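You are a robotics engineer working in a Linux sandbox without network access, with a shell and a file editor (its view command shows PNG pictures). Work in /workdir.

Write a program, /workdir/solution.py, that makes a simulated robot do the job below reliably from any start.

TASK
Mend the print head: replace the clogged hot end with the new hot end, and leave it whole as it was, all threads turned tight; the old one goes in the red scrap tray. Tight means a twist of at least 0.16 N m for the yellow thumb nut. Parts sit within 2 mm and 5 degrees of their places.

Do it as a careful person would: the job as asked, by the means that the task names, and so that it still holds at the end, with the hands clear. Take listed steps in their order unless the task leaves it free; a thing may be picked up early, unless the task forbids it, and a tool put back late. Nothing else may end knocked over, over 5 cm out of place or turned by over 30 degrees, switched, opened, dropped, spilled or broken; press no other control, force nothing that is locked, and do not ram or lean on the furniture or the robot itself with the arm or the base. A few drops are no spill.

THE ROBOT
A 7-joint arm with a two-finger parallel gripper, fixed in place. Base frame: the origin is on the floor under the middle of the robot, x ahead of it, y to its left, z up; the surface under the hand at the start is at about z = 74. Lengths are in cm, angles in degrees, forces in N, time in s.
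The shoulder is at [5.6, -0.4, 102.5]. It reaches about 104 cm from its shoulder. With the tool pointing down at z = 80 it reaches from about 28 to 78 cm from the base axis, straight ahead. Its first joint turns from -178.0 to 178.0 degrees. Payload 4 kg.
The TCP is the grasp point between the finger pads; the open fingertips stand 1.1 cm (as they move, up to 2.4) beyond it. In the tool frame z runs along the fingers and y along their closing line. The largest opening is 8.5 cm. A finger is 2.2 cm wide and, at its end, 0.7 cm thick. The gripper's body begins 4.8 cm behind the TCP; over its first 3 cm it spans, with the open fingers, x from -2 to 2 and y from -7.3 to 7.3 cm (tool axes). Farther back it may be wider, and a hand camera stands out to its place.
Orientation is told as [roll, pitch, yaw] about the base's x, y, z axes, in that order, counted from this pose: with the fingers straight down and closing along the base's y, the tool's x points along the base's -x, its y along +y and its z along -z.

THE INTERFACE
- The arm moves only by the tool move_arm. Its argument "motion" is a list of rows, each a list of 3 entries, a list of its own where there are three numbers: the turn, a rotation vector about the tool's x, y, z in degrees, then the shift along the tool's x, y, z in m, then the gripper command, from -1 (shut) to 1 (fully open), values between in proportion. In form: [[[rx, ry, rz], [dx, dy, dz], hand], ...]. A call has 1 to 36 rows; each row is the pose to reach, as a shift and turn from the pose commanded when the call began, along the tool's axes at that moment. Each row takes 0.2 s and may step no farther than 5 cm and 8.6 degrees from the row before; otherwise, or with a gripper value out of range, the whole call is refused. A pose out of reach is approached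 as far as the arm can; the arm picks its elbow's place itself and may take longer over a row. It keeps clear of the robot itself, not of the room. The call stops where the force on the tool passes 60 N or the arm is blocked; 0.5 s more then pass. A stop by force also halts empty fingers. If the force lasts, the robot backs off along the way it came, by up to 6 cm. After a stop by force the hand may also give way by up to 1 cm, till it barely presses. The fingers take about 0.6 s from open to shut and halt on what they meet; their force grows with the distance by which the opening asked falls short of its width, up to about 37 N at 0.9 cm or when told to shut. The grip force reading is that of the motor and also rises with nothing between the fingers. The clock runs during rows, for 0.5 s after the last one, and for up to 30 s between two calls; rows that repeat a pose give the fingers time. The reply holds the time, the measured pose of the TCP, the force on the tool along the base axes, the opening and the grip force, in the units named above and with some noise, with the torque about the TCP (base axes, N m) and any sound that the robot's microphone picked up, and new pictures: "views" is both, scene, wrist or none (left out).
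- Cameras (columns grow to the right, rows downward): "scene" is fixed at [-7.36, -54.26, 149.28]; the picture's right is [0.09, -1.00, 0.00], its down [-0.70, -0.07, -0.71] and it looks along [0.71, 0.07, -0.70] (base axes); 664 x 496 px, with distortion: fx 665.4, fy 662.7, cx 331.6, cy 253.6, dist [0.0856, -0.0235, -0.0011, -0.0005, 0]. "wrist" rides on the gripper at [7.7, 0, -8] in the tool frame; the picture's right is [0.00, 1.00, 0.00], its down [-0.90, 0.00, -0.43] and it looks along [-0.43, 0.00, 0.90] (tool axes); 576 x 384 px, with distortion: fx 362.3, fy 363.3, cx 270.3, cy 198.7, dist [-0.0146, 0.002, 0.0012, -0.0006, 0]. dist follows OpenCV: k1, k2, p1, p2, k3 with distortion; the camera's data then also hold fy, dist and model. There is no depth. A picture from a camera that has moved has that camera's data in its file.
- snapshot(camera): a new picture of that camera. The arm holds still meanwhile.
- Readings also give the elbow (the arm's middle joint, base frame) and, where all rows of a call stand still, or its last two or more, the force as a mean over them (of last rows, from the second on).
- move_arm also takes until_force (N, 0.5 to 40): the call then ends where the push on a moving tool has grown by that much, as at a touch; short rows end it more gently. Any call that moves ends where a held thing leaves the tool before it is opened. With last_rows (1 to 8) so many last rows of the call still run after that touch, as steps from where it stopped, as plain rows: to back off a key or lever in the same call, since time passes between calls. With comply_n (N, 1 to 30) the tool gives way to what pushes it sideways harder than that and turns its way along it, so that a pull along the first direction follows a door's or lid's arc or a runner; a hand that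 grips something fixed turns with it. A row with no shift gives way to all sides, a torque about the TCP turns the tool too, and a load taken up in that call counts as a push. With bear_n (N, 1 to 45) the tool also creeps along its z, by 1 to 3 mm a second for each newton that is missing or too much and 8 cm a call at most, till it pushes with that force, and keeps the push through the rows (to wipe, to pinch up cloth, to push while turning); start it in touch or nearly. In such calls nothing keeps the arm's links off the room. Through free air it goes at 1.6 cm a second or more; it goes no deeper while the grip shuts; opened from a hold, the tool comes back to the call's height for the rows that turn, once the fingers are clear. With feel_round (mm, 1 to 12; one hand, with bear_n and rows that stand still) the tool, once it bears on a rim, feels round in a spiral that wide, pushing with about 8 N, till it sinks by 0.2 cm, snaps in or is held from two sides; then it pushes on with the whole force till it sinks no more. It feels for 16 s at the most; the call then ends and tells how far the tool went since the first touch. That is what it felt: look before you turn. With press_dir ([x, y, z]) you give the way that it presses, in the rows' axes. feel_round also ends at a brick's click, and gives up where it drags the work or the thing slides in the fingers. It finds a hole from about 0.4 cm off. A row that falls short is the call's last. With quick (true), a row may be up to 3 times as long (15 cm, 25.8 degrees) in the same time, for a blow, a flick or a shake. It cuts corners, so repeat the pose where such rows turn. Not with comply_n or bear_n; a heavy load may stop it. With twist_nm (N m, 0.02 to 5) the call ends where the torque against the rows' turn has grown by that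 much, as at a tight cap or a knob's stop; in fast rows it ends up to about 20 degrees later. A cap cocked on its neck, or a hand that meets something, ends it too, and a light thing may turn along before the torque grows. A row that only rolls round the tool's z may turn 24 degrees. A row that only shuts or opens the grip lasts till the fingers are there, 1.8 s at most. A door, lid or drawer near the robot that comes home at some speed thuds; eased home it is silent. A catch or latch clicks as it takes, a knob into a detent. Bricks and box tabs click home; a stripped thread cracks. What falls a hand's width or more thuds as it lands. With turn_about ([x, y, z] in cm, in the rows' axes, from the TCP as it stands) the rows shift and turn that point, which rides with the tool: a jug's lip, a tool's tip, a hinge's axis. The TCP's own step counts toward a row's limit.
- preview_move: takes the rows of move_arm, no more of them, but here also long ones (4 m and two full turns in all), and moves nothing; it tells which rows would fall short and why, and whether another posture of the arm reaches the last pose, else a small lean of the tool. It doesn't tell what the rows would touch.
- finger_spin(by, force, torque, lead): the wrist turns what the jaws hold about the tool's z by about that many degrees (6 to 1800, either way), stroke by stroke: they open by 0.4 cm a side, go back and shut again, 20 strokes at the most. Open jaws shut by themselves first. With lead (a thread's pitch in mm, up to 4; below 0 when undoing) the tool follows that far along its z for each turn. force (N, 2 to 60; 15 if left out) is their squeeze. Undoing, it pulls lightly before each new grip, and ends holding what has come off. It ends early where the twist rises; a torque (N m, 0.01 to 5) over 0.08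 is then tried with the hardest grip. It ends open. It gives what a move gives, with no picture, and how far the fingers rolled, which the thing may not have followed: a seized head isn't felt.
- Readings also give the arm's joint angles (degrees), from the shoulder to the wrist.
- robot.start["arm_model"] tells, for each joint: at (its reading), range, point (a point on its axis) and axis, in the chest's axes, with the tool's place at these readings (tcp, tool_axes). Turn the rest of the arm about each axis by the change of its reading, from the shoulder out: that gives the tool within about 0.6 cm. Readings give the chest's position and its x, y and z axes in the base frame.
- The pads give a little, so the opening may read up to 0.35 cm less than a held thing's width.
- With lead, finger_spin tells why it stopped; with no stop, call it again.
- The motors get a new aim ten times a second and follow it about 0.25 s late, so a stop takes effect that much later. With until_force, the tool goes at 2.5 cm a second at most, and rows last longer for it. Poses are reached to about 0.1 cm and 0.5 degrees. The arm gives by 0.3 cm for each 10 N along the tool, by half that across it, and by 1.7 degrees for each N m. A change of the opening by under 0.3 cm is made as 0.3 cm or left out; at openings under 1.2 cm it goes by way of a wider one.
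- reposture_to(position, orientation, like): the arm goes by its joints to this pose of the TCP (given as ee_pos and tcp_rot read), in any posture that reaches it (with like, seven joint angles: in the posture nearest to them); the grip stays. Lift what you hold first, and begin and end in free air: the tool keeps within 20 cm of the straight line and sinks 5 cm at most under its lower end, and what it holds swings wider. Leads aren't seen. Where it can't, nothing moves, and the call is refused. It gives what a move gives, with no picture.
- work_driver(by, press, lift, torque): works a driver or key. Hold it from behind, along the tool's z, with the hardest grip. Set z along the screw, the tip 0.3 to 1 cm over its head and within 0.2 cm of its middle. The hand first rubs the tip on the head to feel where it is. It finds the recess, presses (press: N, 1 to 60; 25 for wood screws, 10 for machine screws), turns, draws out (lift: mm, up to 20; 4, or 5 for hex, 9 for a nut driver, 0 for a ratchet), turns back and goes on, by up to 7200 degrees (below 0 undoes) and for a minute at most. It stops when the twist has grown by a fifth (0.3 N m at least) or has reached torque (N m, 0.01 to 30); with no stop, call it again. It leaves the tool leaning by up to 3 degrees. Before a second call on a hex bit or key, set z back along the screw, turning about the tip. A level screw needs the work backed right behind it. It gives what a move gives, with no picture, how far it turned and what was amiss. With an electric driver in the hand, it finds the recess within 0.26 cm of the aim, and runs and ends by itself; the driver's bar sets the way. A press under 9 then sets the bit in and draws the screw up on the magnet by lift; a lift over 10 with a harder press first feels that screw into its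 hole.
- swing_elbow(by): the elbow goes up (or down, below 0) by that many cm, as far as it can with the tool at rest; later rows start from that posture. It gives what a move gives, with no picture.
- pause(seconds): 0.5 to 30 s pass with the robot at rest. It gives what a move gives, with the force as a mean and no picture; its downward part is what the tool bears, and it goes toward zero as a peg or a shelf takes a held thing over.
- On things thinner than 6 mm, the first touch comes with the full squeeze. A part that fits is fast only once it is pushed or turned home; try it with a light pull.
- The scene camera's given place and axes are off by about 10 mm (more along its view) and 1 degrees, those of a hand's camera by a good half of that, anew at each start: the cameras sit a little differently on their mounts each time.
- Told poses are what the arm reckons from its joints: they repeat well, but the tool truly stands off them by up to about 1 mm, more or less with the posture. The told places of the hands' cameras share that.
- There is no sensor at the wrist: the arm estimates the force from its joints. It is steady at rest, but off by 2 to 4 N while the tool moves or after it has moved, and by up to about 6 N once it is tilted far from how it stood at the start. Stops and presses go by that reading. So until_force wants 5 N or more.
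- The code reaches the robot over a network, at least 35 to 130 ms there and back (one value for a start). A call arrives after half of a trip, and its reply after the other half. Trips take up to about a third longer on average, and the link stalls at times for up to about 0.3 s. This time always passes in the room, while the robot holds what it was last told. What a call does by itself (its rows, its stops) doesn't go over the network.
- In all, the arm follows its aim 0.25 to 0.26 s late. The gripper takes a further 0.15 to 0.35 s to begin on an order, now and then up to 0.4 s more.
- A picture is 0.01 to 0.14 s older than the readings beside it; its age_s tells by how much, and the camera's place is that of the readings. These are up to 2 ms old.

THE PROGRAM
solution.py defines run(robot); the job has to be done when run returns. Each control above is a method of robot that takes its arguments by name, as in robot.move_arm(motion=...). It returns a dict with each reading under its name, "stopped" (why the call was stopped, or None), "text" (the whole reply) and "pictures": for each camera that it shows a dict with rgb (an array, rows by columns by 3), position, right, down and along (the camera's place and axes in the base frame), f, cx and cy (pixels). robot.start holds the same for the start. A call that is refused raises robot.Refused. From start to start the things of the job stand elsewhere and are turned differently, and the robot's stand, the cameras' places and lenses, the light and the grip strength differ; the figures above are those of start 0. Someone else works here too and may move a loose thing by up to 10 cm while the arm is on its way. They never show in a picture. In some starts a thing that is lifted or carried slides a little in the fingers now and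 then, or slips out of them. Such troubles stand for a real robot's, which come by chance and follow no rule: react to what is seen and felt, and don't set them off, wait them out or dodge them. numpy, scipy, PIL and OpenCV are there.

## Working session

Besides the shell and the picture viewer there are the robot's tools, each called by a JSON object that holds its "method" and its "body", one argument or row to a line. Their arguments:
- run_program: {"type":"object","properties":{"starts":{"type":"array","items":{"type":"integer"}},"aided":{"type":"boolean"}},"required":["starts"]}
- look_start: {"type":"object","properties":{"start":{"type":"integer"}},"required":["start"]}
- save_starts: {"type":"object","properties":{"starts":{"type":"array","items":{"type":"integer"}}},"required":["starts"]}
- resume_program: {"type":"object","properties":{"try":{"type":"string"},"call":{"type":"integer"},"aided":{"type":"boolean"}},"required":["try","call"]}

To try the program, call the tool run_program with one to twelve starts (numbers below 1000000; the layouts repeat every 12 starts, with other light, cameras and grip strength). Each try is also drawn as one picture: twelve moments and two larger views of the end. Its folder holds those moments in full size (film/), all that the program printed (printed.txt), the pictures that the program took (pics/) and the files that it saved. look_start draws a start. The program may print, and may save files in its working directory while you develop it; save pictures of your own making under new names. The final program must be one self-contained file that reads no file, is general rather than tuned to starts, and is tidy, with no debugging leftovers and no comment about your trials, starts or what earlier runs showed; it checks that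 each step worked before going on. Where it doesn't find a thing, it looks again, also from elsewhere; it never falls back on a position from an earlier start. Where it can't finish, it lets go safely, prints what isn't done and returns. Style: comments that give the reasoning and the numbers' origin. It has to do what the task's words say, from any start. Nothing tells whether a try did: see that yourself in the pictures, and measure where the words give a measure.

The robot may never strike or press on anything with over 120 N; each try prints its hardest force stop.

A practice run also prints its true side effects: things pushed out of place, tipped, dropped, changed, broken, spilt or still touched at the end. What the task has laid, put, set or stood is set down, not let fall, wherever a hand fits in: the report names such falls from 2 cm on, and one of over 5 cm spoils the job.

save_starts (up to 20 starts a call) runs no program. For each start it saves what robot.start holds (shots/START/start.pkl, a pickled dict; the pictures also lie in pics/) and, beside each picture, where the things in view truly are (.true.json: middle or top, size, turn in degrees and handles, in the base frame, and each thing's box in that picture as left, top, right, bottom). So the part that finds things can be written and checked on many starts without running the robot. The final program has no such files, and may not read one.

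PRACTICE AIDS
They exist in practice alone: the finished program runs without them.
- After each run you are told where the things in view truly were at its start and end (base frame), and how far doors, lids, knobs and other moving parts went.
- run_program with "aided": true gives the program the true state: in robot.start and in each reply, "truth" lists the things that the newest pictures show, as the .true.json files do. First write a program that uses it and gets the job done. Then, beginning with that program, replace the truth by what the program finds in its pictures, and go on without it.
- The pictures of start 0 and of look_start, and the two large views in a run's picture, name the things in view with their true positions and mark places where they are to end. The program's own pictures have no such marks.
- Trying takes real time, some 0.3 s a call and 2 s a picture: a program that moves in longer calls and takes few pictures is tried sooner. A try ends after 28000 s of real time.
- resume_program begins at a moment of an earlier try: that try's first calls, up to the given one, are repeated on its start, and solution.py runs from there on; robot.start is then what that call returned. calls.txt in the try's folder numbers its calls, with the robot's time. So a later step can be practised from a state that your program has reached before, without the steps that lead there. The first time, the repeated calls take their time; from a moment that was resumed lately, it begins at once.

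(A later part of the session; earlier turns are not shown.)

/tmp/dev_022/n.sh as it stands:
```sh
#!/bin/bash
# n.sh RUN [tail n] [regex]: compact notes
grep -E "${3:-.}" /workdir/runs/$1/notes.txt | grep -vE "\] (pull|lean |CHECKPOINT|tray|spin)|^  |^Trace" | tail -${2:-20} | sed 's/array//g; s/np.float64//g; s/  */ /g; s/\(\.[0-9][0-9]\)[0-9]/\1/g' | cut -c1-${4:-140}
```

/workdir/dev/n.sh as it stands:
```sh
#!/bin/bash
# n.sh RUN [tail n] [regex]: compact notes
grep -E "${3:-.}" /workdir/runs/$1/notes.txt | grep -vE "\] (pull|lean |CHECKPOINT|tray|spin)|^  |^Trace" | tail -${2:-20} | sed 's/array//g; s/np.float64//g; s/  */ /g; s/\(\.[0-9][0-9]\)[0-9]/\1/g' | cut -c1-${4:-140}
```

```bash
cd /workdir; cat dev/p5_find.py
```

```text
# --------------------------------------------------------------------------------------
# Finding things.
# --------------------------------------------------------------------------------------

USUAL_BENCH = 74.0  # from the robot's data; only the first glance rests on it
# The corners of the bench's part in which the hand may work, in the head's frame. The bench
# ends 42 cm in front of the head, and a wall or cabinet may stand 57 cm to its side.
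WORK_AREA = ((-40.0, -46.0), (25.0, 46.0))


def glimpse_heads(view):
    """Where teal, yellow and orange lie close together, the likeliest place first.

    The card's drawings have the same colours, but are smaller or lack the orange.
    """
    level = USUAL_BENCH + GRILLE_TOP
    others = [view.patches(name, level, 0.3) for name in ("yellow", "orange")]
    ranked = []
    for middle, area, _ in view.patches("teal", level, 4.0):
        near = [sum(a for m, a, _ in found if np.linalg.norm(m - middle) < 6.5) for found in others]
        ranked.append((min(area, 20.0) * min(near[0], 12.0) * min(near[1] + 0.5, 12.0), middle))
    return [middle for score, middle in sorted(ranked, key=lambda item: -item[0]) if score > 0]


def spot_head(view, outward):
    """The whole head's pose in a picture from above, with its x nearer to the bearing outward.

    The two nuts give the diagonal, and their known distance gives the depth.
    """
    level = USUAL_BENCH + GRILLE_TOP + 1.0
    eye = view.pose[:3, 3]
    nuts = [patch.middle for patch in view.patches("yellow", level, 2.0) if patch.area < 16]
    grilles = [patch.middle for patch in view.patches("teal", level, 5.0)]
    best, best_share = None, 0.6
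    for a, b in ((a, b) for i, a in enumerate(nuts) for b in nuts[:i]):
        middle, span = (a + b) / 2, np.linalg.norm(a - b)
        if not 3.5 < span < 9 or not any(np.linalg.norm(m - middle) < span / 3 for m in grilles):
            continue
        yaw = outward + wrap(np.degrees(np.arctan2(a[1] - b[1], a[0] - b[0])) + 45 - outward, 180)
        scale = np.linalg.norm(np.subtract(*STUDS)) / span
        guesses = [frame(*(eye + (middle - eye) * scale * k - [0, 0, GRILLE_TOP + 1.0]), yaw + turn)
                   for k in (0.96, 0.98, 1, 1.02, 1.04) for turn in (-4, -2, 0, 2, 4)]
        guess, _ = search_pose(view, whole_head_edges, guesses, 0.45, 0.09)
        pose, share = fit_pose([view], whole_head_edges, guess, [0.3, 0.3, 0.6, 1.5, 1.5, 2], reaches=(4, 3, 2))
        if share > best_share:
            best, best_share = pose, share
    return best


def solve_mount(sightings, mount, head):
    """The camera's place on the hand and the head's pose that agree with all sightings.

    A sighting is (hand in the base frame, camera in the head's frame). Also returns the
    largest disagreement left, in cm at the grille.
    """
    top = frame(z=GRILLE_TOP)

    def unpack(x):
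        return mount @ screw_motion(x[:6]), head @ frame(*x[6:])

    def gaps(x):
        new_mount, new_head = unpack(x)
        return np.array([six_of(inv(new_head @ top) @ hand @ new_mount @ inv(camera) @ top)
                         for hand, camera in sightings])

    def residuals(x):
        # A sighting is good to 0.02 cm and 0.1 degrees; the told mount to 0.6 cm and 0.7 degrees.
        return np.r_[(gaps(x) / [0.02, 0.02, 0.02, 0.1, 0.1, 0.1]).ravel(), x[:3] / 0.6, x[3:6] / 0.7]

    x = least_squares(residuals, np.zeros(10), method="lm").x
    return *unpack(x), np.linalg.norm(gaps(x)[:, :3], axis=1).max()


def glimpse_part(view, part, head):
    """The patches of the part's colour and size on the bench.

    The card's drawings have the same colours, so all within its white outline is left out.
    """
    white = [patch.outline for patch in view.patches("white", head[2, 3], 30.0)
             if carry(inv(head), patch.middle)[0] > PLATE_HALF + 2]
    card = cv2.convexHull(np.vstack(white)) if white else None
    found = []
    for patch in view.patches(part.colour, head[2, 3] + 1, part.areas[0]):
        place = carry(inv(head), patch.middle)[:2]
        drawn = white and cv2.pointPolygonTest(card, view.pixels(patch.middle).tolist(), False) >= 0
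        if patch.area < part.areas[1] and not drawn and (place == np.clip(place, *WORK_AREA)).all():
            found.append(patch)
    return found


def follow_patch(views, part, patch):
    """Where the lines of sight to a patch of the first picture meet, and its outline in each."""
    eye = views[0].pose[:3, 3]
    sight = (eye - patch.middle) / (eye[2] - patch.middle[2])
    points = patch.middle + np.outer(np.arange(-1.5, 11, 0.1), sight)  # up to the studs' tops and more
    others = [view.patches(part.colour, patch.middle[2], part.areas[0]) for view in views[1:]]
    if not all(others):
        return None, None
    gaps = [np.linalg.norm(view.pixels(points)[:, None] - view.pixels([p.middle for p in found]), axis=2)
            for view, found in zip(views[1:], others)]
    worst = np.max([gap.min(1) for gap in gaps], axis=0)
    best = np.argmin(sum(gap.min(1) ** 2 for gap in gaps))
    if worst[best] > 20:  # pixels, about 1 cm
        return None, None
    return points[best], [patch.outline] + [found[gap[best].argmin()].outline for gap, found in zip(gaps, others)]


def level_guess(view, part, point):
    """The best fitting level, face-up pose with the part's patch at point."""
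    yaws = yaw_of(part.pose) + np.arange(-part.period / 2, part.period / 2, 4)
    guesses = [frame(*point, yaw) @ frame(*-part.patch) for yaw in yaws]
    if isinstance(part, HotEnd):  # the sock alone looks the same both ways; the steel tells which
        steel, axis = view.paint("steel"), np.outer(np.linspace(-1.1, 2.4, 15), [1, 0, 0])
        guesses = [g for g in guesses if view.sample(view.pixels(carry(g, axis)).round(), steel).mean() > 0.6]
    return search_pose(view, part.model, guesses, 0.6, 0.1)[0] if guesses else None


def hull_pose(views, outlines, part, point, bench):
    """The pose in which the part's hull fills its outlines, however it lies; good to 0.15 cm or so.

    Outlines are compared by how far they reach in 24 directions, which leaves holes aside.
    """
    ends = np.array([outline[(outline[:, 0] @ BEARINGS.T).argmax(0), 0] for outline in outlines])
    reach = (ends * BEARINGS).sum(2) + 0.5
    # Where the picture's border or a finger cuts an outline, the part may reach on.
    cut = np.array([~view.shows(uv + 3 * BEARINGS, margin=0) for view, uv in zip(views, ends)])
    hull = part.hull - part.patch

    def gaps(points):
        over = np.stack([(view.pixels(points) @ BEARINGS.T).max(-2) for view in views], -2) - reach
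        return np.where(cut, np.minimum(over, 0), over)

    def residuals(change, start):
        points = carry(start @ screw_motion(change * [0.1, 0.1, 0.1, 3, 3, 3]), hull)
        over = points[:, 2].min() - bench  # it can't sink in, and is likely to rest on the bench
        return np.r_[softened(gaps(points), 1.5).ravel(), 30 * min(over, 0), softened(15 * over, 2)]

    attitudes = Rotation.random(600, random_state=0).as_matrix()
    costs = (softened(gaps(point + hull @ attitudes.transpose(0, 2, 1)), 3) ** 2).sum((1, 2))
    fits = []
    for attitude in attitudes[np.argsort(costs)[:16]]:
        start = frame(*point)
        start[:3, :3] = attitude
        fit = least_squares(residuals, np.zeros(6), args=(start,), method="lm", max_nfev=250)
        fits.append((fit.cost, start @ screw_motion(fit.x * [0.1, 0.1, 0.1, 3, 3, 3])))
    pose = min(fits, key=lambda fit: fit[0])[1]
    note('hull', part.name, np.percentile(abs(gaps(carry(pose, hull))), [50, 70, 90]), np.sort([f[0] for f in fits])[[0, 3, 7]])
    if np.percentile(abs(gaps(carry(pose, hull))), 70) > 5:
        return None
    return steadied(pose @ frame(*-part.patch), part, bench)


def steadied(pose, part, bench):
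    """The pose laid squarely on its nearest face, if that is within 0.25 cm of the bench."""
    if isinstance(part, Nut):  # its hull is round, so its y may as well be level
        pose = pose @ frame(yaw=np.degrees(np.arctan2(pose[2, 1], pose[2, 0])))
    up = pose[2, :3]
    tip = np.cross(np.sign(up) * (abs(up) == abs(up).max()), up)
    square = pose @ frame(*part.patch) @ screw_motion(np.r_[0, 0, 0, np.degrees(tip)]) @ frame(*-part.patch)
    afloat = part.bottom(square) - bench
    if np.linalg.norm(tip) * part.width / 2 > 0.25 or afloat > 0.25:
        return pose
    return frame(z=-afloat) @ square


def leaning_hot_end(views, part, point, bench):
    """The best pose of a hot end that leans or lies on something, and the share of edges that fit."""
    level, fits = level_guess(views[-1], part, point), [(None, 0.0, 0.0)]
    for angle in range(-32, 33, 8) if level is not None else ():
        guess = level @ frame(*part.patch) @ pitched(angle) @ frame(*-part.patch)
        pose, share = fit_pose(views, part.model, guess, [0.4, 0.4, 0.4, 0, 8, 6], reaches=(6, 4, 3, 2))
        afloat = abs(part.bottom(pose) - bench)  # one end most likely rests on the bench
        note('lean', angle, np.degrees(np.arcsin(pose[2, 0])), share, part.bottom(pose) - bench, carry(pose, [-.3, 0, 0])[2] - bench)
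        if abs(pose[2, 0]) > 0.12 or pose[2, 3] > bench + FIN_RADIUS + 0.2:
            fits.append((pose, share, share - min(afloat, 0.4) / 4))
    return max(fits, key=lambda fit: fit[2])[:2]


def shows_mark(views, part, pose):
    """1 where a layer's mark shows at this pose, -1 where it should and doesn't, else 0."""
    if part.mark is None:
        return 0
    points = carry(pose, np.add(part.mark, [[0, 0, 0], [0, 1.2, 0], [0, -1.2, 0]]))
    contrasts = []
    for view in views:
        sight, uv = view.pose[:3, 3] - points[0], view.pixels(points)
        if sight @ pose[:3, 2] > 0.35 * np.linalg.norm(sight) and view.shows(uv).all():
            red = view.sample(uv)[:, 0] + 0.05
            contrasts.append(min(abs(red[1:] - red[0]) / np.maximum(red[1:], red[0])))
    note(None, 'mark', contrasts)
    return 0 if not contrasts else 1 if np.median(contrasts) > 0.35 else -1


def right_way_round(views, part, pose, flips):
    """Of the ways in which a layer's outline is the same, the one that its mark shows.

    Where that leaves a choice, it is taken to have turned as little as may be.
    """
    ways = [pose @ frame(*part.patch, turn) @ pitched(flip) @ frame(*-part.patch)
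            for turn in range(0, 360, 90) for flip in flips]
    if part.mark is None:  # both of its faces are alike
        return max(ways, key=lambda way: (way[2, 2] > -0.1, np.trace(way[:3, :3].T @ part.pose[:3, :3])))
    return max(ways, key=lambda way: (shows_mark(views, part, way), np.trace(way[:3, :3].T @ part.pose[:3, :3])))


def flat_pose(views, part, point, bench):
    """The part's pose if it lies flat and face up at point, good to 0.05 cm, and the share that fits."""
    resting = bench - part.hull[:, 2].min()
    pose = level_guess(views[-1], part, np.r_[point[:2], resting + part.patch[2]])
    if pose is None:
        return None, 0.0
    for _ in range(2):  # the guess still pulls on the first fit
        pose, share = fit_pose(views, part.model, pose, [0.3, 0.3, 0.3, 0, 0, 4], reaches=(4, 3, 2))
        if isinstance(part, Layer):
            pose = right_way_round(views, part, pose, [0])
    note('flat', part.name, share, pose[2, 3] - resting, point[2] - resting - part.patch[2])
    if abs(pose[2, 3] - resting) > 0.2 or shows_mark(views, part, pose) < 0:  # an upturned nut's knob is 0.4 cm low
        return None, 0.0
    return frame(z=resting - pose[2, 3]) @ pose, share


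def propped_pose(views, part, point):
    """A layer's pose if it lies face up on or against something, else None."""
    pose = level_guess(views[-1], part, point)
    for _ in range(3):
        pose, share = fit_pose(views, part.model, pose, [0.4, 0.4, 0.4, 10, 10, 5], reaches=(6, 4, 3, 2))
        pose = right_way_round(views, part, pose, [0])
    note('propped', share, lean_of(pose))
    return pose if share > 0.72 and shows_mark(views, part, pose) >= 0 else None


def spot_part(views, part, patch, bench):
    """The pose of the part behind a patch in the first picture, or None; the others are close-ups.

    Also tells whether it lies flat and face up on the bench.
    """
    point, outlines = follow_patch(views, part, patch)
    if point is None:
        return None, False
    pose, share = flat_pose(views[1:], part, point, bench)
    if isinstance(part, HotEnd):
        leaning, its_share = leaning_hot_end(views[1:], part, point, bench)
        note('leaning', its_share)
        if its_share > max(share + 0.08, 0.55):  # lying flat is the likelier
            return leaning, False
        return (pose, True) if share > 0.55 else (None, False)
    if share > 0.55:
        return pose, True
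    pose = propped_pose(views[1:], part, point) if isinstance(part, Layer) else None
    if pose is None:
        pose = hull_pose(views, outlines, part, point, bench)
        if pose is not None and isinstance(part, Layer):
            pose = right_way_round(views, part, pose, [0, 180])
    return pose, False


def spot_tray(view, bench):
    """The scrap tray's pose, with x across it, from its red outline at the rim's height."""
    for outline in outlines_of(joined(view.paint("red"), 9)):
        if len(outline) > 50:
            middle, (a, b), yaw = cv2.minAreaRect(view.on_level(outline, bench + TRAY_RIM)[:, :2].astype(np.float32))
            note('tray', a, b)
            if abs(min(a, b) - TRAY_SIZE[0]) < 1.3 and abs(max(a, b) - TRAY_SIZE[1]) < 1.3:
                return frame(*middle, bench, yaw if a < b else yaw + 90)
    return None


def steel_in_tray(view, tray):
    """Whether a hot end's fins (4 to 5 cm2 from above) show inside the tray."""
    return any((abs(carry(inv(tray), patch.middle)[:2]) < np.divide(TRAY_SIZE, 2)).all()
               for patch in view.patches("steel", tray[2, 3] + TRAY_FLOOR + FIN_RADIUS, 1.5))


def spot_card(view, head):
    """The card's foot as a pose (x pointing under the card) and its two ends along y, or None."""
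    bench = head[2, 3]
    outlines = [outline for outline in outlines_of(joined(view.paint("white"), 5)) if len(outline) > 60]
    best, longest = None, 8.0  # nothing else that is white has so long a straight edge
    for outline in outlines:
        points = view.on_level(outline, bench)[view.shows(outline[:, 0].astype(float))]
        points = points[carry(inv(head), points)[:, 0] > 0]  # the floor before the bench is as pale
        if len(points) < 40:
            continue
        for turn in np.arange(-35, 35.1, 1.0):
            foot = head @ frame(yaw=turn)
            x, y, _ = carry(inv(foot), points).T
            on = y[x < x.min() + 0.35]
            if np.ptp(on) > longest and len(on) > 5 * np.ptp(on):
                best, longest = (foot @ frame(x.min()), y.min(), y.max()), np.ptp(on)
    return best


class Ground:
    """How high things stand on the bench, as far as the given pictures tell.

    blocks are upright boxes in the head's frame; spared are solids that are to be overlooked.
    """

    def __init__(self, head, blocks, cards, tray, views, spared):
        self.head, self.blocks, self.cards, self.tray, self.views = head, blocks, cards, tray, views
        self.bare = [view.paint("bench") | view.mask_of(spared) for view in views]
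        self.tall = [view.paint("red") | view.paint("orange") for view in views]

    def heights(self, points):
        feet = np.c_[points[:, :2], np.full(len(points), self.head[2, 3])]
        heights = np.full(len(points), 3.3)  # the tray's rim and the shroud; also what wasn't seen
        for view, bare, tall in zip(self.views, self.bare, self.tall):
            uv = view.pixels(feet).round()
            seen = np.where(view.sample(uv, bare) > 0, 0, np.where(view.sample(uv, tall) > 0, 3.3, 1.4))
            heights = np.where(view.shows(uv), np.minimum(heights, seen), heights)
        if self.tray is not None:
            beyond = (abs(carry(inv(self.tray), feet)[:, :2]) - np.divide(TRAY_SIZE, 2)).max(1)
            heights[beyond < 0] = TRAY_RIM
            heights[beyond < -0.5] = TRAY_FLOOR
        local = carry(inv(self.head), feet)[:, :2]
        heights[abs(local).max(1) < PLATE_HALF] = 0
        for corners in self.blocks:
            over = ((local > corners.min(0)[:2]) & (local < corners.max(0)[:2])).all(1)
            heights = np.maximum(heights, over * corners[:, 2].max())
        for foot, right, left in self.cards:
            x, y, _ = carry(inv(foot), feet).T
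            heights = np.maximum(heights, np.minimum(x + 0.5, 14) * CARD_SLOPE * ((y > right - 2) & (y < left + 2)))
        return heights

    def overlap(self, points):
        """How deep each point is in the bench or in something that stands on it."""
        return np.maximum(self.head[2, 3] + self.heights(points) - points[:, 2], 0)
```

```bash
cd /workdir; sed -n 1,330p dev/p6_job.py
```

```text
# --------------------------------------------------------------------------------------
# The job.
# --------------------------------------------------------------------------------------

TRAVEL = 13.5  # the TCP's height over the bench at which anything held clears the nuts by 1 cm
ROOM = 1.3  # how much wider than a part the fingers open
# Where to look for a lost part, in the head's frame; each picture covers some 50 x 30 cm.
LOOKOUTS = ((0, -16), (-16, 0), (0, 16), (-24, 28), (2, 36), (-30, 0), (-24, -28), (2, -36))
# Turns of the hand about its closing line, counted from the part's face. With 50, -40, 140
# and -130 a part is taken with one of LEANS and laid down with the other, a quarter turn on.
PITCHES = (0, 15, -15, 30, -30, 50, -40, 90, -90, 140, -130, 180)
NUDGES = ((0, 0), (0, 0), (0.07, 0), (-0.07, 0), (0, 0.07), (0, -0.07), (0.13, 0), (-0.13, 0), (0, 0.13), (0, -0.13))
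STROKE = 270.0  # a turn of the wrist that keeps its joint well off both limits
STROKE_LEAD = PITCH * STROKE / 360
THREAD_START = 0.5  # how high over the grille a nut rests on its stud before it is turned

Grasp = namedtuple("Grasp", "hand width opening")


class Repair:
    def __init__(self, robot):
        self.robot = robot
        self.arm = Arm(robot)
        self.head = None
        self.cards = []  # the latest sightings of the instruction card
        self.tray = None
        self.scrapped = False  # whether the clogged hot end has been set down in the tray
        self.part = None  # the one that is being dealt with
        self.held = None  # its pose in the hand's frame, while it is in the fingers
        self.nuts = [Nut(f"{name} thumb nut", *stud) for name, stud in zip(("near", "far"), STUDS)]
        self.layers = [  # the marks are the fan's label and the shroud's triangle
            Layer("fan grille", "teal", grille_edges, foot=6.1, height=0.8, tips=0.17, mark=None),
            Layer("cooling fan", "black", fan_edges, foot=5.1, height=1.0, tips=0.2, mark=(0, 0, 1.0)),
            Layer("fan shroud", "orange", shroud_edges, foot=2.0, height=3.1, tips=1.5, mark=(-1.88, 0, 3.1))]
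        self.old = HotEnd("clogged hot end", "rust", old_hot_end_edges, patch=-2.8)
        self.new = HotEnd("new hot end", "blue", hot_end_edges, patch=-2.4)
        self.new.mounted = False
        self.parts = self.nuts + self.layers + [self.old, self.new]

    @property
    def bench(self):
        return self.head[2, 3]

    # ---- getting one's bearings ----

    def lookout(self, point, height=27.0):
        """A hand pose from which the camera looks nearly straight down on a point of the bench.

        A lean of 20 degrees undoes most of the camera's slant and keeps the hand back from the card.
        Near the robot the arm has no room for that, so there the hand looks back from beyond the point.
        """
        arm = self.arm
        lean = np.interp(level_distance(point, arm.shoulder), [35, 52], [0, 20])
        back = 5 - (height + 10) * np.tan(np.radians(20 - lean))  # the camera is 10 cm over the TCP
        pose = frame(*point[:2], point[2] + height, arm.bearing(point) + 180) @ frame(x=back)
        return arm.within_reach(arm.leaned(pose, lean))

    def find_head(self):
        """Takes a hint from the scene camera and makes sure of it from above."""
        arm = self.arm
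        arm.grip(FULL_OPENING)
        high = max(arm.pose[2, 3], USUAL_BENCH + 32)  # the card's top is 27 cm over the bench
        hints = glimpse_heads(View(self.robot.start["pictures"]["scene"]))[:1]
        sweep = [carry(frame(*arm.shoulder, turn), [58, 0, 0]) for turn in (0, -35, -70, 35)]
        for attempt in range(8):
            if not hints:
                if not sweep:
                    break
                hints = [sweep.pop(0)]
            point = np.r_[hints.pop(0)[:2], USUAL_BENCH]
            arm.unwind(self.lookout(point, high - USUAL_BENCH))
            view = arm.look()
            head = spot_head(view, arm.bearing(point))
            if head is not None:
                self.head = upright(head)
                return
            if attempt % 2 == 0:  # the arm has moved, so the scene camera may now see more
                hints = (glimpse_heads(arm.look_from_afar()) + glimpse_heads(view))[:1]
        raise Trouble("the print head wasn't found")

    def calibrate(self):
        """Finds the camera's true place on the hand, and with it the head's, to about 0.02 cm.

        Turns about the head fix the camera's offset from the tool's axis; shifts fix its twist.
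        """
        arm = self.arm
        stations = [(-7, 0, 22, 180), (-1, 5, 16, 180), (-1, -5, 16, 180), (0, 0, 12.5, 180),
                    (0, 0, 12.5, 80), (0, 0, 12.5, 280)]
        told_mount, sightings = arm.mount, []
        for x, y, z, yaw in stations:
            arm.glide(arm.within_reach(self.head @ frame(x, y, z, yaw)))
            view = arm.look()
            seen = spot_head(view, yaw_of(self.head))
            if seen is None:
                continue
            seen, _ = fit_pose([view], whole_head_edges, seen, [1, 1, 1, 5, 5, 5], reaches=(2, 2))
            sightings.append((view.hand, inv(seen) @ view.pose))
            arm.mount, self.head, gap = solve_mount(sightings, told_mount, self.head)
        if len(sightings) < 5 or gap > 0.12:
            raise Trouble("the hand's camera couldn't be calibrated on the head")

    def feel_height(self):
        """Touches a nut's top with shut fingers: pictures can't tell the camera's height on the hand."""
        arm = self.arm
        top = self.head @ frame(*STUDS[0], GRILLE_TOP + NUT_HEIGHT + tip_drop(0), 180)
        arm.glide(frame(z=2.5) @ top)
        arm.grip(0)
        level = self.lower_until_touch(frame(z=-2.5) @ top)
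        if level is None:
            raise Trouble("the head isn't at the height at which it was seen")
        error = frame(z=level - top[2, 3])
        self.head = error @ self.head
        arm.mount = error @ arm.mount
        arm.rise(level + 2)

    def lower_until_touch(self, limit, stride=0.2):
        """Lowers the hand until something bears it; returns the TCP's height there, or None.

        The force reading can trip on the arm's own friction, so a touch only counts where
        the hand then fails to follow another 0.25 cm (about 5 N).
        """
        arm = self.arm
        for _ in range(8):
            arrived = arm.move(limit, stride, until_force=8)
            before = arm.pose[2, 3]
            if arrived and before - limit[2, 3] < 0.15:
                return None
            arm.move(frame(z=before - 0.25 - arm.aim[2, 3]) @ arm.aim, 0.13)
            if arm.pose[2, 3] - arm.aim[2, 3] > 0.13:
                level = arm.pose[2, 3]
                arm.move(frame(z=level - arm.aim[2, 3]) @ arm.aim)
                return level
        return None

    def get_bearings(self):
        self.find_head()
        self.calibrate()
        self.feel_height()
        for part in self.parts:
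            part.pose = self.head @ part.seat

    # ---- moving and handling ----

    def check_grip(self):
        if self.held is not None and not self.arm.holds():
            raise Slipped

    @contextmanager
    def may_slip(self, part):
        """Breaks off what is being done if the part slips, and keeps the place to seek it at."""
        self.part = part
        try:
            yield
        except Slipped:
            note('SLIPPED', part.name, carry(inv(self.head), self.arm.pose[:3, 3]))
            if self.held is not None:
                part.pose = self.arm.pose @ self.held
            self.held, part.mounted = None, False

    def travel(self, goal):
        arrived = self.arm.travel(goal, self.bench + TRAVEL, 4.0 if self.held is None else 2.5)
        self.check_grip()
        return arrived

    def straighten(self):
        """Brings the arm back into the posture of the calibration, well away from the card."""
        clear = self.head @ frame(-14, 0, TRAVEL + 4, 180)
        self.travel(clear)
        self.arm.unwind(clear)

    def go(self, goal):
        """Travels to goal over the top of everything but the card, and backs off if it is stopped.

        A change of posture swings the hand, so with a part in it that is left until it is needed.
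        """
        if self.held is None and self.arm.twisted():
            self.straighten()
        start = self.arm.aim.copy()
        if self.travel(goal):
            return
        if self.arm.twisted():
            self.straighten()
            if self.travel(goal):
                return
        self.travel(start)
        raise Trouble("the arm is stopped on its way")

    def survey(self, point, height=27.0):
        place = np.clip(carry(inv(self.head), np.r_[point[:2], self.bench])[:2], *np.multiply(WORK_AREA, 0.92))
        with suppress(Trouble):  # a picture from short of that place may do as well
            self.go(self.lookout(carry(self.head, [*place, 0]), height))
        if self.held is None:
            self.arm.grip(FULL_OPENING)  # out of the picture
        view = self.arm.look()
        card = spot_card(view, self.head)
        if card is not None:
            self.cards = self.cards[-5:] + [card]
        return view

    def ground(self, views, spared=()):
        blocks = FIXTURE + [carry(part.seat, part.hull) for part in self.parts if part.mounted]
        return Ground(self.head, blocks, self.cards, self.tray, views, spared)

    def free_spot(self, part, held):
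        """A pose on bare bench in front of the head in which a part so held can be laid down.

        Face up, it is turned as on the head if the wrist allows. Otherwise its face looks
        across the arm, for the hand can lean either way there to take it again.
        """
        tip, lean = laying(held)
        turns = [90, -90] if tip else sorted(
            (180, 90, -90), key=lambda turn: abs(yaw_of(frame(yaw=turn) @ pitched(lean) @ held)))
        body = carry(pitched(lean) @ held, part.hull)
        offset = frame(*-np.r_[(body.min(0) + body.max(0))[:2] / 2, body[:, 2].min()])
        half = np.ptp(body, axis=0) / 2 + [14 if tip or abs(lean) > 20 else 3.2, 3.2, 0]  # the hand's room
        room = np.array([(x, y, 0) for x in np.linspace(-1, 1, 25) for y in np.linspace(-1, 1, 25)]) * half
        places = sorted(itertools.product(range(-12, -31, -1), range(-30, 31, 2)),
                        key=lambda place: level_distance(place, (-10, 0)))
        views = []
        for side in (0, 16, -16):
            views.append(self.survey(carry(self.head, [-20, side, 0])))
            ground = self.ground(views)
            for turn, place in itertools.product(turns, places):
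                point = carry(self.head, [*place, 0])
                site = frame(*point, turn + (self.arm.bearing(point) if tip else yaw_of(self.head)))
                hand = site @ offset @ pitched(lean)
                # A scratch may darken a sample or two.
                if self.arm.can_take(hand) and np.count_nonzero(ground.heights(carry(site, room))) < 3:
                    note('spot', part.name, place, tip, lean, yaw_of(inv(self.head) @ hand @ held))
                    return hand @ held
        raise Trouble(f"there is no room to lay the {part.name} down")

    def close_round(self, part, grasp):
        """Lowers the open fingers round the part and closes them; False where that didn't work.

        The plastic layers get about 22 N (0.45 cm under their width), the rest the hardest grip.
        """
        arm, (hand, width, opening) = self.arm, grasp
        over = self.over(part, grasp)
        arm.settle(over)
        level = self.lower_until_touch(hand, 0.4)
        note('down', level, six_of(inv(hand) @ arm.pose))
        if level is None:
            arm.settle(hand)
        if level is None or level - hand[2, 3] < 0.25:
            if abs(arm.grip(width - 0.45 if isinstance(part, Layer) else 0) - width) < 0.4:
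                self.held = part.squared(inv(arm.pose) @ part.pose)
                return True
            note('width', arm.width, width)
            arm.grip(opening)
        arm.move(over, 1.0)
        return False

    @staticmethod
    def over(part, grasp):
        """Where the fingertips stand clear over the part and over anything flat beside it."""
        top = carry(part.pose, part.hull)[:, 2].max()
        return kept_above(lifted(grasp.hand, 2.3), grasp.width, top + 0.5)

    def let_go(self):
        self.held = None
        self.arm.grip(min(self.arm.width + ROOM, FULL_OPENING))

    def set_down(self, part, spot, early=0.7):
        """Lowers the part until it is borne, and lets go; False if that comes too early (cm).

        The thinnest thing that may lie in the way is the 0.8 cm grille.
        """
        arm = self.arm
        hand = kept_above(arm.within_reach(spot @ inv(self.held), self.held[:3, 3]), arm.width, part.bottom(spot))
        self.go(frame(z=3.5) @ hand)
        level = self.lower_until_touch(frame(z=-1.0) @ hand, 0.3)
        self.check_grip()
        note('set down', part.name, None if level is None else level - hand[2, 3])
        if level is not None and level - hand[2, 3] > early:
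            return False
        self.let_go()
        part.pose = spot
        arm.move(lifted(arm.aim, 4), 2.0)
        return True

    def put_aside(self, part):
        for early in (0.7, 1.4, 2.0):  # on a spot that has just been seen bare, it only hangs askew
            if self.set_down(part, part.spot, early):
                return
            part.spot = self.free_spot(part, self.held)
        raise Trouble(f"the {part.name} can't be laid down")

    def on_head(self, part):
        """Looks how far the part sits off its place on the head; None if it isn't there."""
        seat = self.head @ part.seat
        yaws = range(-21, 24, 3) if isinstance(part, Nut) else [0]
        guesses = [seat @ frame(z=z, yaw=yaw) for z in (0, 0.15, 0.3, 0.45, 0.6) for yaw in yaws]
        for side in (180, 120):
            self.go(self.head @ frame(*part.seat[:2, 3], TRAVEL, side))
            view = self.arm.look()
            guess, _ = search_pose(view, part.model, guesses, 0.04, 0.04)
            guess[:2, 3] = seat[:2, 3]
            pose, share = fit_pose([view], part.model, guess, part.seat_doubt, reaches=(4, 3, 2))
            note('on head', part.name, share, six_of(inv(seat) @ pose))
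            if share > 0.62:
                part.pose = pose
                return six_of(inv(seat) @ pose)
        return None

    # ---- picking loose parts up ----

    def seek(self, part, point, height=27.0):
        """A picture of the place round point, and the patches that may be the part, nearest first."""
        view = self.survey(point, height)
        if isinstance(part, Nut):  # its twin is masked out, for the two may touch
            view.hidden |= view.mask_of([carry(nut.pose, 1.12 * nut.hull) for nut in self.nuts if nut is not part])
        return view, sorted(glimpse_part(view, part, self.head), key=lambda p: level_distance(p.middle, point))

    def examine(self, part, point):
        """Looks closely at what was glimpsed at point: the pictures, its pose and if it lies flat."""
        view, patches = self.seek(part, point)
        if not patches:
            return [view], None, False
        aside = frame(*patches[0].middle, self.arm.bearing(patches[0].middle))
        height = 21.0 if level_distance(patches[0].middle, self.head[:2, 3]) < PLATE_HALF else 14.0
        views = [view] + [self.seek(part, carry(aside, [x, y, 0]), height)[0] for x, y in ((-3, 0), (1, -6), (1, 6))]
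        return views, *spot_part(views, part, patches[0], self.bench)

    def locate(self, part):
        """Finds a loose part anew; returns the pictures of it and whether it lies flat and face up."""
        last = part.pose[:3, 3]
        for _ in range(2):
            tried = []
```

```bash
cd /workdir; sed -n 331,660p dev/p6_job.py
```

```text
            for place in [last] + [carry(self.head, [x, y, 0]) for x, y in LOOKOUTS]:
                for patch in self.seek(part, place)[1][:6]:
                    if any(level_distance(patch.middle, point) < 2 for point in tried):
                        continue
                    tried.append(patch.middle)
                    views, pose, flat = self.examine(part, patch.middle)
                    if pose is not None:
                        note('located', part.name, flat, six_of(inv(self.head) @ pose), lean_of(pose))
                        part.pose = pose
                        return views, flat
        raise Trouble(f"the {part.name} wasn't found")

    def grasps(self, part):
        """All ways in which the hand can take the part as it lies."""
        spare = part.tips - part.hull[:, 2].min()  # by this much the fingertips stop short of its far side
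        for (grip, width), pitch in itertools.product(part.grips(), PITCHES):
            centred = grip @ frame(yaw=180) @ pitched(pitch)
            depth = min(-part.bottom(inv(centred)) - spare, HALF_PAD)
            hand = part.pose @ centred @ frame(z=tip_drop(width) - depth)
            if lean_of(hand) < LEANS[1]:
                hand = kept_above(hand, width, max(part.bottom(part.pose), self.bench) + spare)
                if self.arm.can_take(hand):
                    yield from (Grasp(hand, width, width + room) for room in (ROOM, 0.7))

    def choose_grasp(self, part, views, failed):
        """The grasp with the least cost, counted in times that the part has to be taken anew."""
        ground = self.ground(views, [carry(part.pose, part.hull)])
        points = {}
        rated = []
        for grasp in self.grasps(part):
            hand, width, opening = grasp
            overlap = ground.overlap(carry(hand, points.setdefault(opening, hand_points(opening))))
            if overlap.max() > 2.0:  # it would strike before it has begun to feel its way
                continue
            held = part.squared(inv(hand) @ part.pose)
            cost = 0 if part.sits_well(held) else 1 + abs(laying(held)[0]) / 90
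            cost += lean_of(hand) / 60 + abs(self.arm.roll_of(hand)) / 400 + np.linalg.norm(held[:2, 3]) / 8
            cost += (width + ROOM - opening) / 2 + (width > part.width) + max(overlap.sum() - 3, 0) / 3
            for other in failed:  # the fingers had better come down somewhere else
                gaps = np.linalg.norm(fingertips(hand, opening)[:, None] - fingertips(other.hand, other.opening), axis=2)
                cost += 4 * max(1 - gaps.min(1).mean() / 1.5, 0)
            rated.append((cost, grasp))
        if not rated:
            raise Trouble(f"the hand has no room to take the {part.name}")
        note('grasp', part.name, *[(round(c, 2), np.round(six_of(part.hold @ part.squared(inv(g.hand) @ part.pose)), 1), g.opening, round(lean_of(g.hand)), round(self.arm.roll_of(g.hand))) for c, g in sorted(rated, key=lambda r: r[0])[:1]], len(rated))
        return min(rated, key=lambda item: item[0])[1]

    def pick(self, part, grasp, flat):
        """Takes the part from where it was found; False where the fingers didn't get round it."""
        arm = self.arm
        arm.grip(grasp.opening)
        self.go(lifted(self.over(part, grasp), 2.2))
        if flat:
            seen, share = fit_pose([arm.look()], part.model, part.pose, [0.2, 0.2, 0, 0, 0, 2])
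            note('last look', share, six_of(inv(part.pose) @ seen))
            if share < 0.5:  # it has been moved meanwhile
                return False
            grasp, part.pose = grasp._replace(hand=seen @ inv(part.pose) @ grasp.hand), seen
        if not self.close_round(part, grasp):
            return False
        arm.move(lifted(arm.aim, 3), 1.0)
        return True

    def fetch(self, part, keep=True):
        """Gets a loose part into the fingers as it has to sit, or (not keep) only flat on the bench.

        One that can't be taken so is laid on a free spot first, the nearer to face up each time.
        """
        failed = []
        for _ in range(10):
            views, flat = self.locate(part)
            if flat and not keep:
                return
            grasp = self.choose_grasp(part, views, failed)
            held = part.squared(inv(grasp.hand) @ part.pose)
            direct = flat and part.sits_well(held) and lean_of(grasp.hand) < 2
            spot = None if direct else self.free_spot(part, held)
            if not self.pick(part, grasp, flat):
                failed.append(grasp)
                continue
            part.spot = part.pose if direct else spot
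            if direct:
                return
            self.put_aside(part)
        raise Trouble(f"the {part.name} can't be taken up properly")

    # ---- taking the head apart ----

    def nut_grasp(self, nut, roll):
        """The hand's pose on a nut on its stud, over two lobes a side, with the wrist near roll."""
        pose = nut.pose @ nut.hold
        return pose @ frame(yaw=45 * round((roll - self.arm.roll_of(pose)) / 45))

    def comes_along(self):
        """Pulls with about 6 N and tells whether the held part follows."""
        arm = self.arm
        start, before = arm.aim.copy(), arm.pose[2, 3]
        arm.move(frame(z=0.28) @ start)
        note('pull', arm.pose[2, 3] - before, arm.force)
        if arm.pose[2, 3] - before > 0.17:
            return True
        arm.move(start)
        return False

    def take_stroke(self, nut, grasp, turn):
        """Lets the nut go, takes it again at grasp and turns it by one stroke (1 undoes, -1 tightens)."""
        arm = self.arm
        self.let_go()
        arm.roll(-turn * STROKE)
        arm.glide(grasp)
        arm.grip(nut.width - 0.45)
        self.held = inv(nut.hold)
        self.check_grip()
        arm.roll(turn * STROKE, turn * STROKE_LEAD)

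    def unscrew(self, nut):
        """Turns the held nut until a pull brings it along; its thread is some nine strokes long."""
        grasp = self.arm.aim.copy()
        self.arm.roll(STROKE, STROKE_LEAD)
        for stroke in range(1, 15):
            if self.comes_along():
                return
            self.take_stroke(nut, frame(z=stroke * STROKE_LEAD) @ grasp, 1)
        raise Trouble(f"the {nut.name} doesn't come off")

    def lift_off(self, part):
        """Takes hold of a part on the head and draws it clear; False if the fingers didn't get it."""
        arm = self.arm
        if self.on_head(part) is None and not part.mounted:
            return False
        seat = self.head @ part.seat
        height = part.pose[2, 3] - seat[2, 3]
        yaw = yaw_of(inv(seat) @ part.pose) if isinstance(part, Nut) else 0
        part.pose = seat @ frame(z=height if height > 0.15 else 0, yaw=yaw)  # the studs fix the rest
        hand = self.nut_grasp(part, -STROKE / 2) if isinstance(part, Nut) else part.pose @ part.hold
        grasp = Grasp(hand, part.width, part.width + ROOM)
        arm.grip(grasp.opening)
        self.go(self.over(part, grasp))
        if not self.close_round(part, grasp):
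            return False
        if isinstance(part, Nut):
            self.unscrew(part)
        part.mounted = False
        arm.move(frame(z=1.5) @ arm.aim, 0.4)
        arm.move(frame(z=max(self.bench + STUD_TOP - 0.5 - seat[2, 3], 0)) @ arm.aim, 0.8)
        self.check_grip()
        return True

    def take_off(self, part):
        """Gets a part off the head and flat onto the bench."""
        for _ in range(4):
            with self.may_slip(part):
                part.spot = self.free_spot(part, inv(part.hold))
                if self.lift_off(part):
                    self.put_aside(part)
                elif not part.mounted:  # it has slipped and lies somewhere
                    self.fetch(part, keep=False)
                if not part.mounted:
                    return
        raise Trouble(f"the {part.name} can't be taken off")

    def find_tray(self):
        """Finds the tray anew and returns the picture of it."""
        for x, y in ((2, 24), (-8, 32), (2, -24)) + LOOKOUTS:
            view = self.survey(carry(self.head, [x, y, 0]))
            tray = spot_tray(view, self.bench)
            if tray is not None:
                self.tray = tray @ frame(yaw=180 * round(yaw_of(inv(tray) @ self.head) / 180))
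                return view
        raise Trouble("the scrap tray wasn't found")

    def scrap_old(self):
        """Lays the clogged hot end in the tray, and ends once it is seen there.

        One that has slipped and fallen in may be propped on the rim, so it is laid anew if it can be.
        """
        part = self.old
        for _ in range(7):
            with self.may_slip(part):
                view = self.find_tray()
                if self.held is None and not part.mounted and steel_in_tray(view, self.tray):
                    if self.scrapped:
                        return
                    self.scrapped = True
                    with suppress(Trouble):
                        self.fetch(part)
                elif self.held is None and not self.lift_off(part) and not part.mounted:
                    self.fetch(part)
                if self.held is not None:
                    self.scrapped = False
                    self.scrapped = self.set_down(part, self.tray @ frame(-0.5, 0, TRAY_FLOOR + FIN_RADIUS))
        raise Trouble("the clogged hot end can't be got into the tray")

    # ---- putting the head together ----

    def measure_hold(self, part):
        """Sees how the part sits in the fingers, and tells whether it can be put in so."""
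        view = self.arm.look()
        self.check_grip()
        pose, share = fit_pose([view], part.model, view.hand @ self.held, part.hold_doubt)
        note('hold', part.name, share, six_of(inv(view.hand @ self.held) @ pose), six_of(part.hold @ inv(view.hand) @ pose))
        if share > 0.5:
            self.held = part.squared(inv(view.hand) @ pose)
        return share > 0.5 and part.sits_well(self.held)

    def lower_in(self, part, seat, mouth):
        """Lowers the held part to a seat that it enters mouth cm higher up; False if it won't go.

        Groove and holes leave 0.06 cm of play, so after a miss it tries that far to each side.
        """
        arm = self.arm
        self.go(frame(z=mouth + 0.9) @ seat @ inv(self.held))
        for x, y in NUDGES:
            if not self.measure_hold(part):
                return False
            hand = seat @ frame(x, y) @ inv(self.held)
            arm.settle(frame(z=mouth + 0.35) @ hand, 0.03)
            level = self.lower_until_touch(frame(z=-0.6) @ hand)
            self.check_grip()
            note('in', part.name, None if level is None else level - hand[2, 3], six_of(inv(hand) @ arm.pose), arm.force)
            if level is not None and abs(level - hand[2, 3]) < 0.13:
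                return True
            arm.move(frame(z=mouth + 0.9) @ hand, 1.0)
        return False

    def start_thread(self, nut, top):
        """Sets the held nut on its stud and gives it one stroke; True if a pull shows it has caught."""
        arm = self.arm
        for _ in range(3):
            if not self.lower_in(nut, top, 0.25):
                return False
            arm.move(frame(z=-0.12) @ arm.aim)  # about 3 N
            arm.roll_about(self.held, -STROKE, -STROKE_LEAD)
            arm.move(frame(z=0.12) @ arm.aim)
            if not self.comes_along():
                return True
            arm.move(frame(z=1.5) @ arm.aim, 0.5)
            arm.roll(STROKE)
        return False

    def screw_on(self, nut):
        """Screws the held nut onto its stud; tells whether it came tight."""
        arm = self.arm
        seat = self.head @ nut.seat
        top = seat @ frame(z=THREAD_START, yaw=STROKE / 2 - arm.roll_of(seat @ nut.hold))
        if not self.start_thread(nut, top):
            return False
        for stroke in range(1, 7):  # it meets the grille in the eighth, which is left to finger_spin
            self.take_stroke(nut, frame(z=-stroke * STROKE_LEAD) @ top @ nut.hold, -1)
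        self.let_go()
        nut.pose = seat @ frame(yaw=yaw_of(inv(seat) @ top))
        arm.roll(STROKE / 2)
        for torque in (0.3, 0.3, 0.24, 0.2):  # well over the 0.16 N m asked; less if the fingers slip first
            arm.glide(self.nut_grasp(nut, 0))
            if arm.spin_tight(torque):
                return True
        return False

    def put_in(self, part):
        """Gets a loose part onto the head, and ends once it is seen in its place."""
        for _ in range(6):
            loose = isinstance(part, Nut)
            with self.may_slip(part):
                self.fetch(part)
                mouth = 1.2 if isinstance(part, HotEnd) else STUD_TOP - part.seat[2, 3]
                if isinstance(part, Nut):
                    loose = not self.screw_on(part)
                elif self.lower_in(part, self.head @ part.seat, mouth):
                    self.let_go()
                if self.held is not None:
                    self.put_aside(part)
                    continue
            error = self.on_head(part)
            if error is None:
                continue
            part.mounted = True
            turned = np.linalg.norm(error[3:]) > 3 and not isinstance(part, Nut)
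            if not loose and not turned and np.linalg.norm(error[:3]) < 0.15:  # 0.2 cm and 5 degrees are allowed
                return
            self.take_off(part)
        raise Trouble(f"the {part.name} won't go into its place")

    def check_all(self):
        """A last look at the tray and at the whole head, which leaves the hand clear above it."""
        self.scrap_old()
        for height in (22.0, 27.0):
            seen = spot_head(self.survey(self.head[:3, 3], height), yaw_of(self.head))
            note('whole', None if seen is None else six_of(inv(self.head) @ seen))
            if seen is not None:
                return
        raise Trouble("the head doesn't look as it did")

    def steps(self):
        return ([("find the print head", self.get_bearings)]
                + [(f"take off the {part.name}", partial(self.take_off, part)) for part in self.nuts + self.layers]
                + [("lay the clogged hot end in the scrap tray", self.scrap_old)]
                + [(f"put on the {part.name}", partial(self.put_in, part))
                   for part in [self.new] + self.layers[::-1] + self.nuts]
                + [("check the result", self.check_all)])

    def give_up(self):
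        """Lays down what is held (a nut on its thread is only let go) and draws the hand clear."""
        arm = self.arm
        with suppress(Slipped, self.robot.Refused):
            if self.held is not None and self.comes_along():
                try:
                    self.part.spot = self.free_spot(self.part, self.held)
                    self.put_aside(self.part)
                except Trouble:  # whatever lies under it is better than a fall
                    self.lower_until_touch(frame(z=self.bench - arm.aim[2, 3]) @ arm.aim, 0.4)
        with suppress(Slipped, self.robot.Refused):
            self.let_go()
            arm.rise(USUAL_BENCH + 25)


def run(robot):
    job = Repair(robot)
    steps = job.steps()
    for done, (_, step) in enumerate(steps):
        try:
            step()
        except (Trouble, Slipped, robot.Refused) as trouble:
            job.give_up()
            print(f"Stopped: {trouble}. Not done: {'; '.join(name for name, _ in steps[done:])}.")
            return
    print("The new hot end is in, the head is whole with both nuts tight, and the old one lies in the tray.")
```

```bash
cd /workdir; cat dev/hooks.py dev/t_drop2.py; dev/n.sh 023_start12 70 . 170; cat runs/023_start12/printed.txt | tail -5; ls runs/023_start12
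```

```text
# ---- dev hooks ----
import pickle, time, base64, copy, sys, traceback
LOG = []; CHECK = {}; SPY = []
np.set_printoptions(suppress=True, linewidth=250, precision=3)
def note(*a):
    if a[0] is None: return
    with open('notes.txt', 'a') as f: print(f'[{SPY[0].n if SPY else 0}]', *[np.round(x, 3) if isinstance(x, (float, np.floating, np.ndarray)) else x for x in a], file=f)
class Spy:
    def __init__(s, robot, n=0): s._r = robot; s.start = robot.start; s.Refused = robot.Refused; s.n = n; LOG.append(('start', {}, robot.start)); SPY.append(s)
    def __getattr__(s, name):
        f = getattr(s._r, name)
        def call(**kw):
            r = f(**kw); s.n += 1
            fr = sys._getframe(1); st = []
            while fr and fr.f_code.co_name != 'run': st.append(fr.f_code.co_name); fr = fr.f_back
            LOG.append((f'{s.n} ' + '/'.join(st[::-1]) + ':' + name, kw, r))
            t = r.get('text') or ''
            if r.get('stopped') and 'until_force' not in kw: note('STOP', st[::-1][-3:], r['stopped'][:150])
            for l in t.split('\n'):
                if l.startswith(('sound', 'heard')): note('SOUND', l)
            return r
        return call
def dump(job, name='log.pkl'):
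    pickle.dump(dict(log=LOG, mount=job.arm.mount, head=job.head), open(name, 'wb'))
def parts_of(job): return job.nuts + job.layers + [job.old, job.new]
def checkpoint(job, tag):
    a = job.arm
    CHECK[tag] = dict(n=SPY[0].n, tray=job.tray, scrapped=job.scrapped, head=job.head, cards=job.cards, held=job.held, poses=[p.pose for p in parts_of(job)], spots=[p.spot for p in parts_of(job)], mounted=[p.mounted for p in parts_of(job)],
                      arm={k: v for k, v in a.__dict__.items() if k not in ('robot', 'reply')})
    CHECK[tag] = copy.deepcopy(CHECK[tag])
    pickle.dump(CHECK, open('check.pkl', 'wb')); note('CHECKPOINT', tag, 't', a.reply['t'])
def restore(robot):
    c = pickle.loads(base64.b64decode(STATE))
    robot = Spy(robot, c['n'])
    init = Arm.__init__; Arm.__init__ = lambda s, r: None
    job = Repair(robot); Arm.__init__ = init
    job.arm.__dict__.update(c['arm']); job.arm.robot = robot; job.arm.read(robot.start)
    job.head, job.cards, job.held = c['head'], c['cards'], c['held']
    job.tray, job.scrapped = c.get('tray'), c.get('scrapped', False)
    for p, q in zip(parts_of(job), c['poses']): p.pose = q
    for p, q in zip(parts_of(job), c.get('spots', [])): p.spot = q
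    for p, q in zip(parts_of(job), c['mounted']): p.mounted = q
    return job
def truth(job, name):
    job.arm.look()
    return [(t['centre'], t['yaw'], t['tilt']) for t in job.arm.reply.get('truth') or [] if name in t['name'] and 'centre' in t]
def run(robot):
    robot = Spy(robot); job = Repair(robot); arm = job.arm
    rng = np.random.default_rng(int(abs(robot.start['ee_pos'][0] * 100 + robot.start['pictures']['wrist']['f'] * 1000)) + SEED)
    due = [-1]; move = Arm.move
    def dropping(s, goal, stride=4.0, **kw):
        names = []; fr = sys._getframe(1)
        while fr: names.append(fr.f_code.co_name); fr = fr.f_back
        if job.held is not None and not {'unscrew', 'take_stroke', 'comes_along'} & set(names) and np.linalg.norm(goal[:3, 3] - s.aim[:3, 3]) > 0.5:
            due[0] -= 1
            if due[0] == 0:
                s0 = s.aim.copy(); f = rng.uniform(0.1, 0.5 if kw else 1)
                p = s0 @ screw_motion(six_of(inv(s0) @ goal) * [0, 0, 0, f, f, f]); p[:3, 3] = s0[:3, 3] + (goal - s0)[:3, 3] * f
                move(s, p, stride, **kw)
                was = s.opening; s.grip(min(s.width + 0.8, 8.5)); s.send([np.zeros(6)] * 3)
                note('INJECTED', job.part.name, names[:4])
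                raise Slipped
        return move(s, goal, stride, **kw)
    Arm.move = dropping
    try:
        for n, (name, step) in enumerate(job.steps()):
            due[0] = rng.integers(1, 7) if 0 < n < 13 else -1
            step(); note(name); checkpoint(job, f's{n}')
        print('done')
    except Exception as e:
        print(name, repr(e)); note('FAILED', traceback.format_exc())
        due[0] = -1; arm.look(); arm.look_from_afar()
        if job.head is not None:
            job.give_up(); job.survey(carry(job.head, [-8, 0, 0]))
    finally: dump(job)
SEED = 2
[556] SLIPPED new hot end [-11.69 16.09 3.74]
[559] on head new hot end 0.30 [ 0.04 -0.04 -0.11 -0. -0.92 -1.48]
[561] on head new hot end 0.31 [-0.03 -0.11 0.35 0. 0.14 -0.95]
[573] flat new hot end 0.99 -0.04 0.0
[573] leaning 0.64
[573] located new hot end True [-11.67 16.06 1.1 0. 0. -0.00] 0.0
[573] grasp new hot end ((0.02), ([-0., -0., -0., 0., 0., -0.]), 3.5, 0, -8) 322
[577] last look 0.94 [-0.01 0.02 0. 0. 0. 0.10]
[581] down None [-0.03 0.00 -0.02 0.1 -0. -0.04]
[590] hold new hot end 0.93 [-0.03 -0.02 -0.00 0. -0.02 -0.05] [-0.02 -0.00 0.04 0. -0.02 -0.01]
[594] in new hot end -0.00 [-0.04 0.00 -0.00 -0.1 -0.07 0.04] [0.7 1. 2.3]
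[598] on head new hot end 0.94 [ 0.11 0.00 0.18 -0. -0.55 0.16]
[602] spot new hot end (-12, 16) 0 0.0 -0.0
[604] on head new hot end 0.96 [ 0.05 0.01 0.07 -0. -0.28 0.09]
[609] down None [ 0.07 0.00 -0.00 0. 0. -0.14]
[627] set down new hot end -0.02
[641] flat new hot end 0.99 -0.05 0.0
[641] leaning 0.70
[641] located new hot end True [-11.60 15.93 1.1 0. 0. 0.23] 0.0
[641] grasp new hot end ((0.02), ([ 0., 0., -0., 0., 0., 0.]), 3.5, 0, -7) 322
[645] last look 0.96 [-0.05 0.03 0. 0. 0. 0.01]
[649] down None [-0.02 0.02 -0.03 -0.1 -0. 0.2 ]
[658] hold new hot end 0.93 [ 0.00 -0.02 -0.00 -0. 0.03 -0.22] [-0.02 -0.00 0.01 -0.00 0.13 0.07]
[664] in new hot end 0.00 [-0.02 0.01 0.00 0.1 0.16 0.02] [0.2 1.3 1.2]
[668] on head new hot end 1.0 [ 0.08 -0.00 0.17 -0. -0.60 0.18 ]
[672] spot new hot end (-12, 16) 0 0.0 -0.0
[674] on head new hot end 0.98 [ 0.09 0.00 0.22 -0. -0.15 0.18]
[679] down None [ 0.07 0.00 -0.01 -0.1 -0.1 0.05]
[689] set down new hot end 0.23
[703] flat new hot end 0.98 -0.09 -0.1
[703] leaning 0.68
[703] located new hot end True [-11.56 16.00 1.1 0. 0. -0.03] 0.0
[703] grasp new hot end ((0.02), ([-0., -0., -0., 0., 0., 0.]), 3.5, 0, -7) 322
[707] last look 0.96 [-0.04 -0.00 0. 0. 0. 0.07]
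[709] down None [ 0.02 -0.00 0.01 0.2 0.1 -0.08]
[716] hold new hot end 1.0 [-0. -0.04 -0.01 0. -0.03 -0.16 ] [-0.02 -0.00 -0.05 0. -0.13 -0.07]
[722] in new hot end -0.01 [-0.01 0.00 -0.01 -0. -0.06 -0.12] [0.8 2.5 2.1]
[726] on head new hot end 1.0 [ 0.07 -0.03 0.19 0. -0.40 -0.20]
[730] spot new hot end (-12, 16) 0 0.0 -0.0
[732] on head new hot end 1.0 [ 0.08 -0.00 0.18 -0. -0.68 -0.09]
[737] down None [ 0.04 -0.01 -0.05 -0.1 -0.1 -0.04]
[753] set down new hot end 0.15
[767] flat new hot end 0.98 -0.05 0.0
[767] leaning 0.74
[767] located new hot end True [-11.64 15.95 1.1 0. 0. 0.23] 0.0
[767] grasp new hot end ((0.02), ([ 0., -0., -0., 0., 0., 0.]), 3.5, 0, -7) 322
[771] last look 0.98 [-0.05 0.03 0. 0. 0. 0.06 ]
[773] down None [ 0.00 0.03 -0.06 0.1 -0.1 -0.04]
[780] hold new hot end 0.96 [-0.01 -0.04 -0.00 -0. 0.12 -0.13 ] [-0.01 -0.00 -0.00 0. 0.02 -0.08]
[792] in new hot end -0.00 [-0.02 -0.00 -0.00 0. -0.02 -0.23] [1.9 1. 1.8]
[796] on head new hot end 0.98 [ 0.10 -0.01 0.19 0. -0.33 -0.10]
[801] spot new hot end (-12, 16) 0 0.0 -0.0
[803] on head new hot end 0.94 [ 0.13 -0.01 0.20 -0. -0.22 -0.23]
[810] down None [ 0.03 0.02 -0.04 -0.1 0. -0.24]
[826] set down new hot end 0.18
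[840] flat new hot end 0.99 -0.07 -0.1
[840] leaning 0.66
[840] located new hot end True [-11.60 15.95 1.1 0. 0. 0.23] 0.0
[840] grasp new hot end ((0.02), ([ 0., 0., -0., 0., 0., 0.]), 3.5, 0, -7) 322
[844] last look 0.92 [-0.03 0.02 0. 0. 0. 0.06]
[848] down None [ 0.01 -0.01 -0.05 -0.1 0.1 -0.05 ]
[855] hold new hot end 0.93 [-0.03 -0. -0.00 -0. 0.16 -0.09] [-0.02 -0.00 -0.02 -0. 0.26 -0.04]
[859] in new hot end -0.00 [-0.05 0.00 -0.00 -0.09 -0.06 -0.29 ] [0.3 2. 2.3]
[863] on head new hot end 0.94 [ 0.13 -0.00 0.21 -0. -0.14 -0.16]
[867] spot new hot end (-12, 16) 0 0.0 -0.0
[869] on head new hot end 0.98 [ 0.10 0.00 0.19 -0. -0.37 -0.36]
[878] down None [ 0.06 -0.03 -0.08 -0.1 -0.1 -0.04]
[894] set down new hot end 0.18
[896] FAILED Traceback (most recent call last):
<run_path>.Trouble: the new hot end won't go into its place
put on the new hot end Trouble("the new hot end won't go into its place")
calls.txt
check.pkl
film
film.png
log.pkl
notes.txt
pics
printed.txt
solution.py
```

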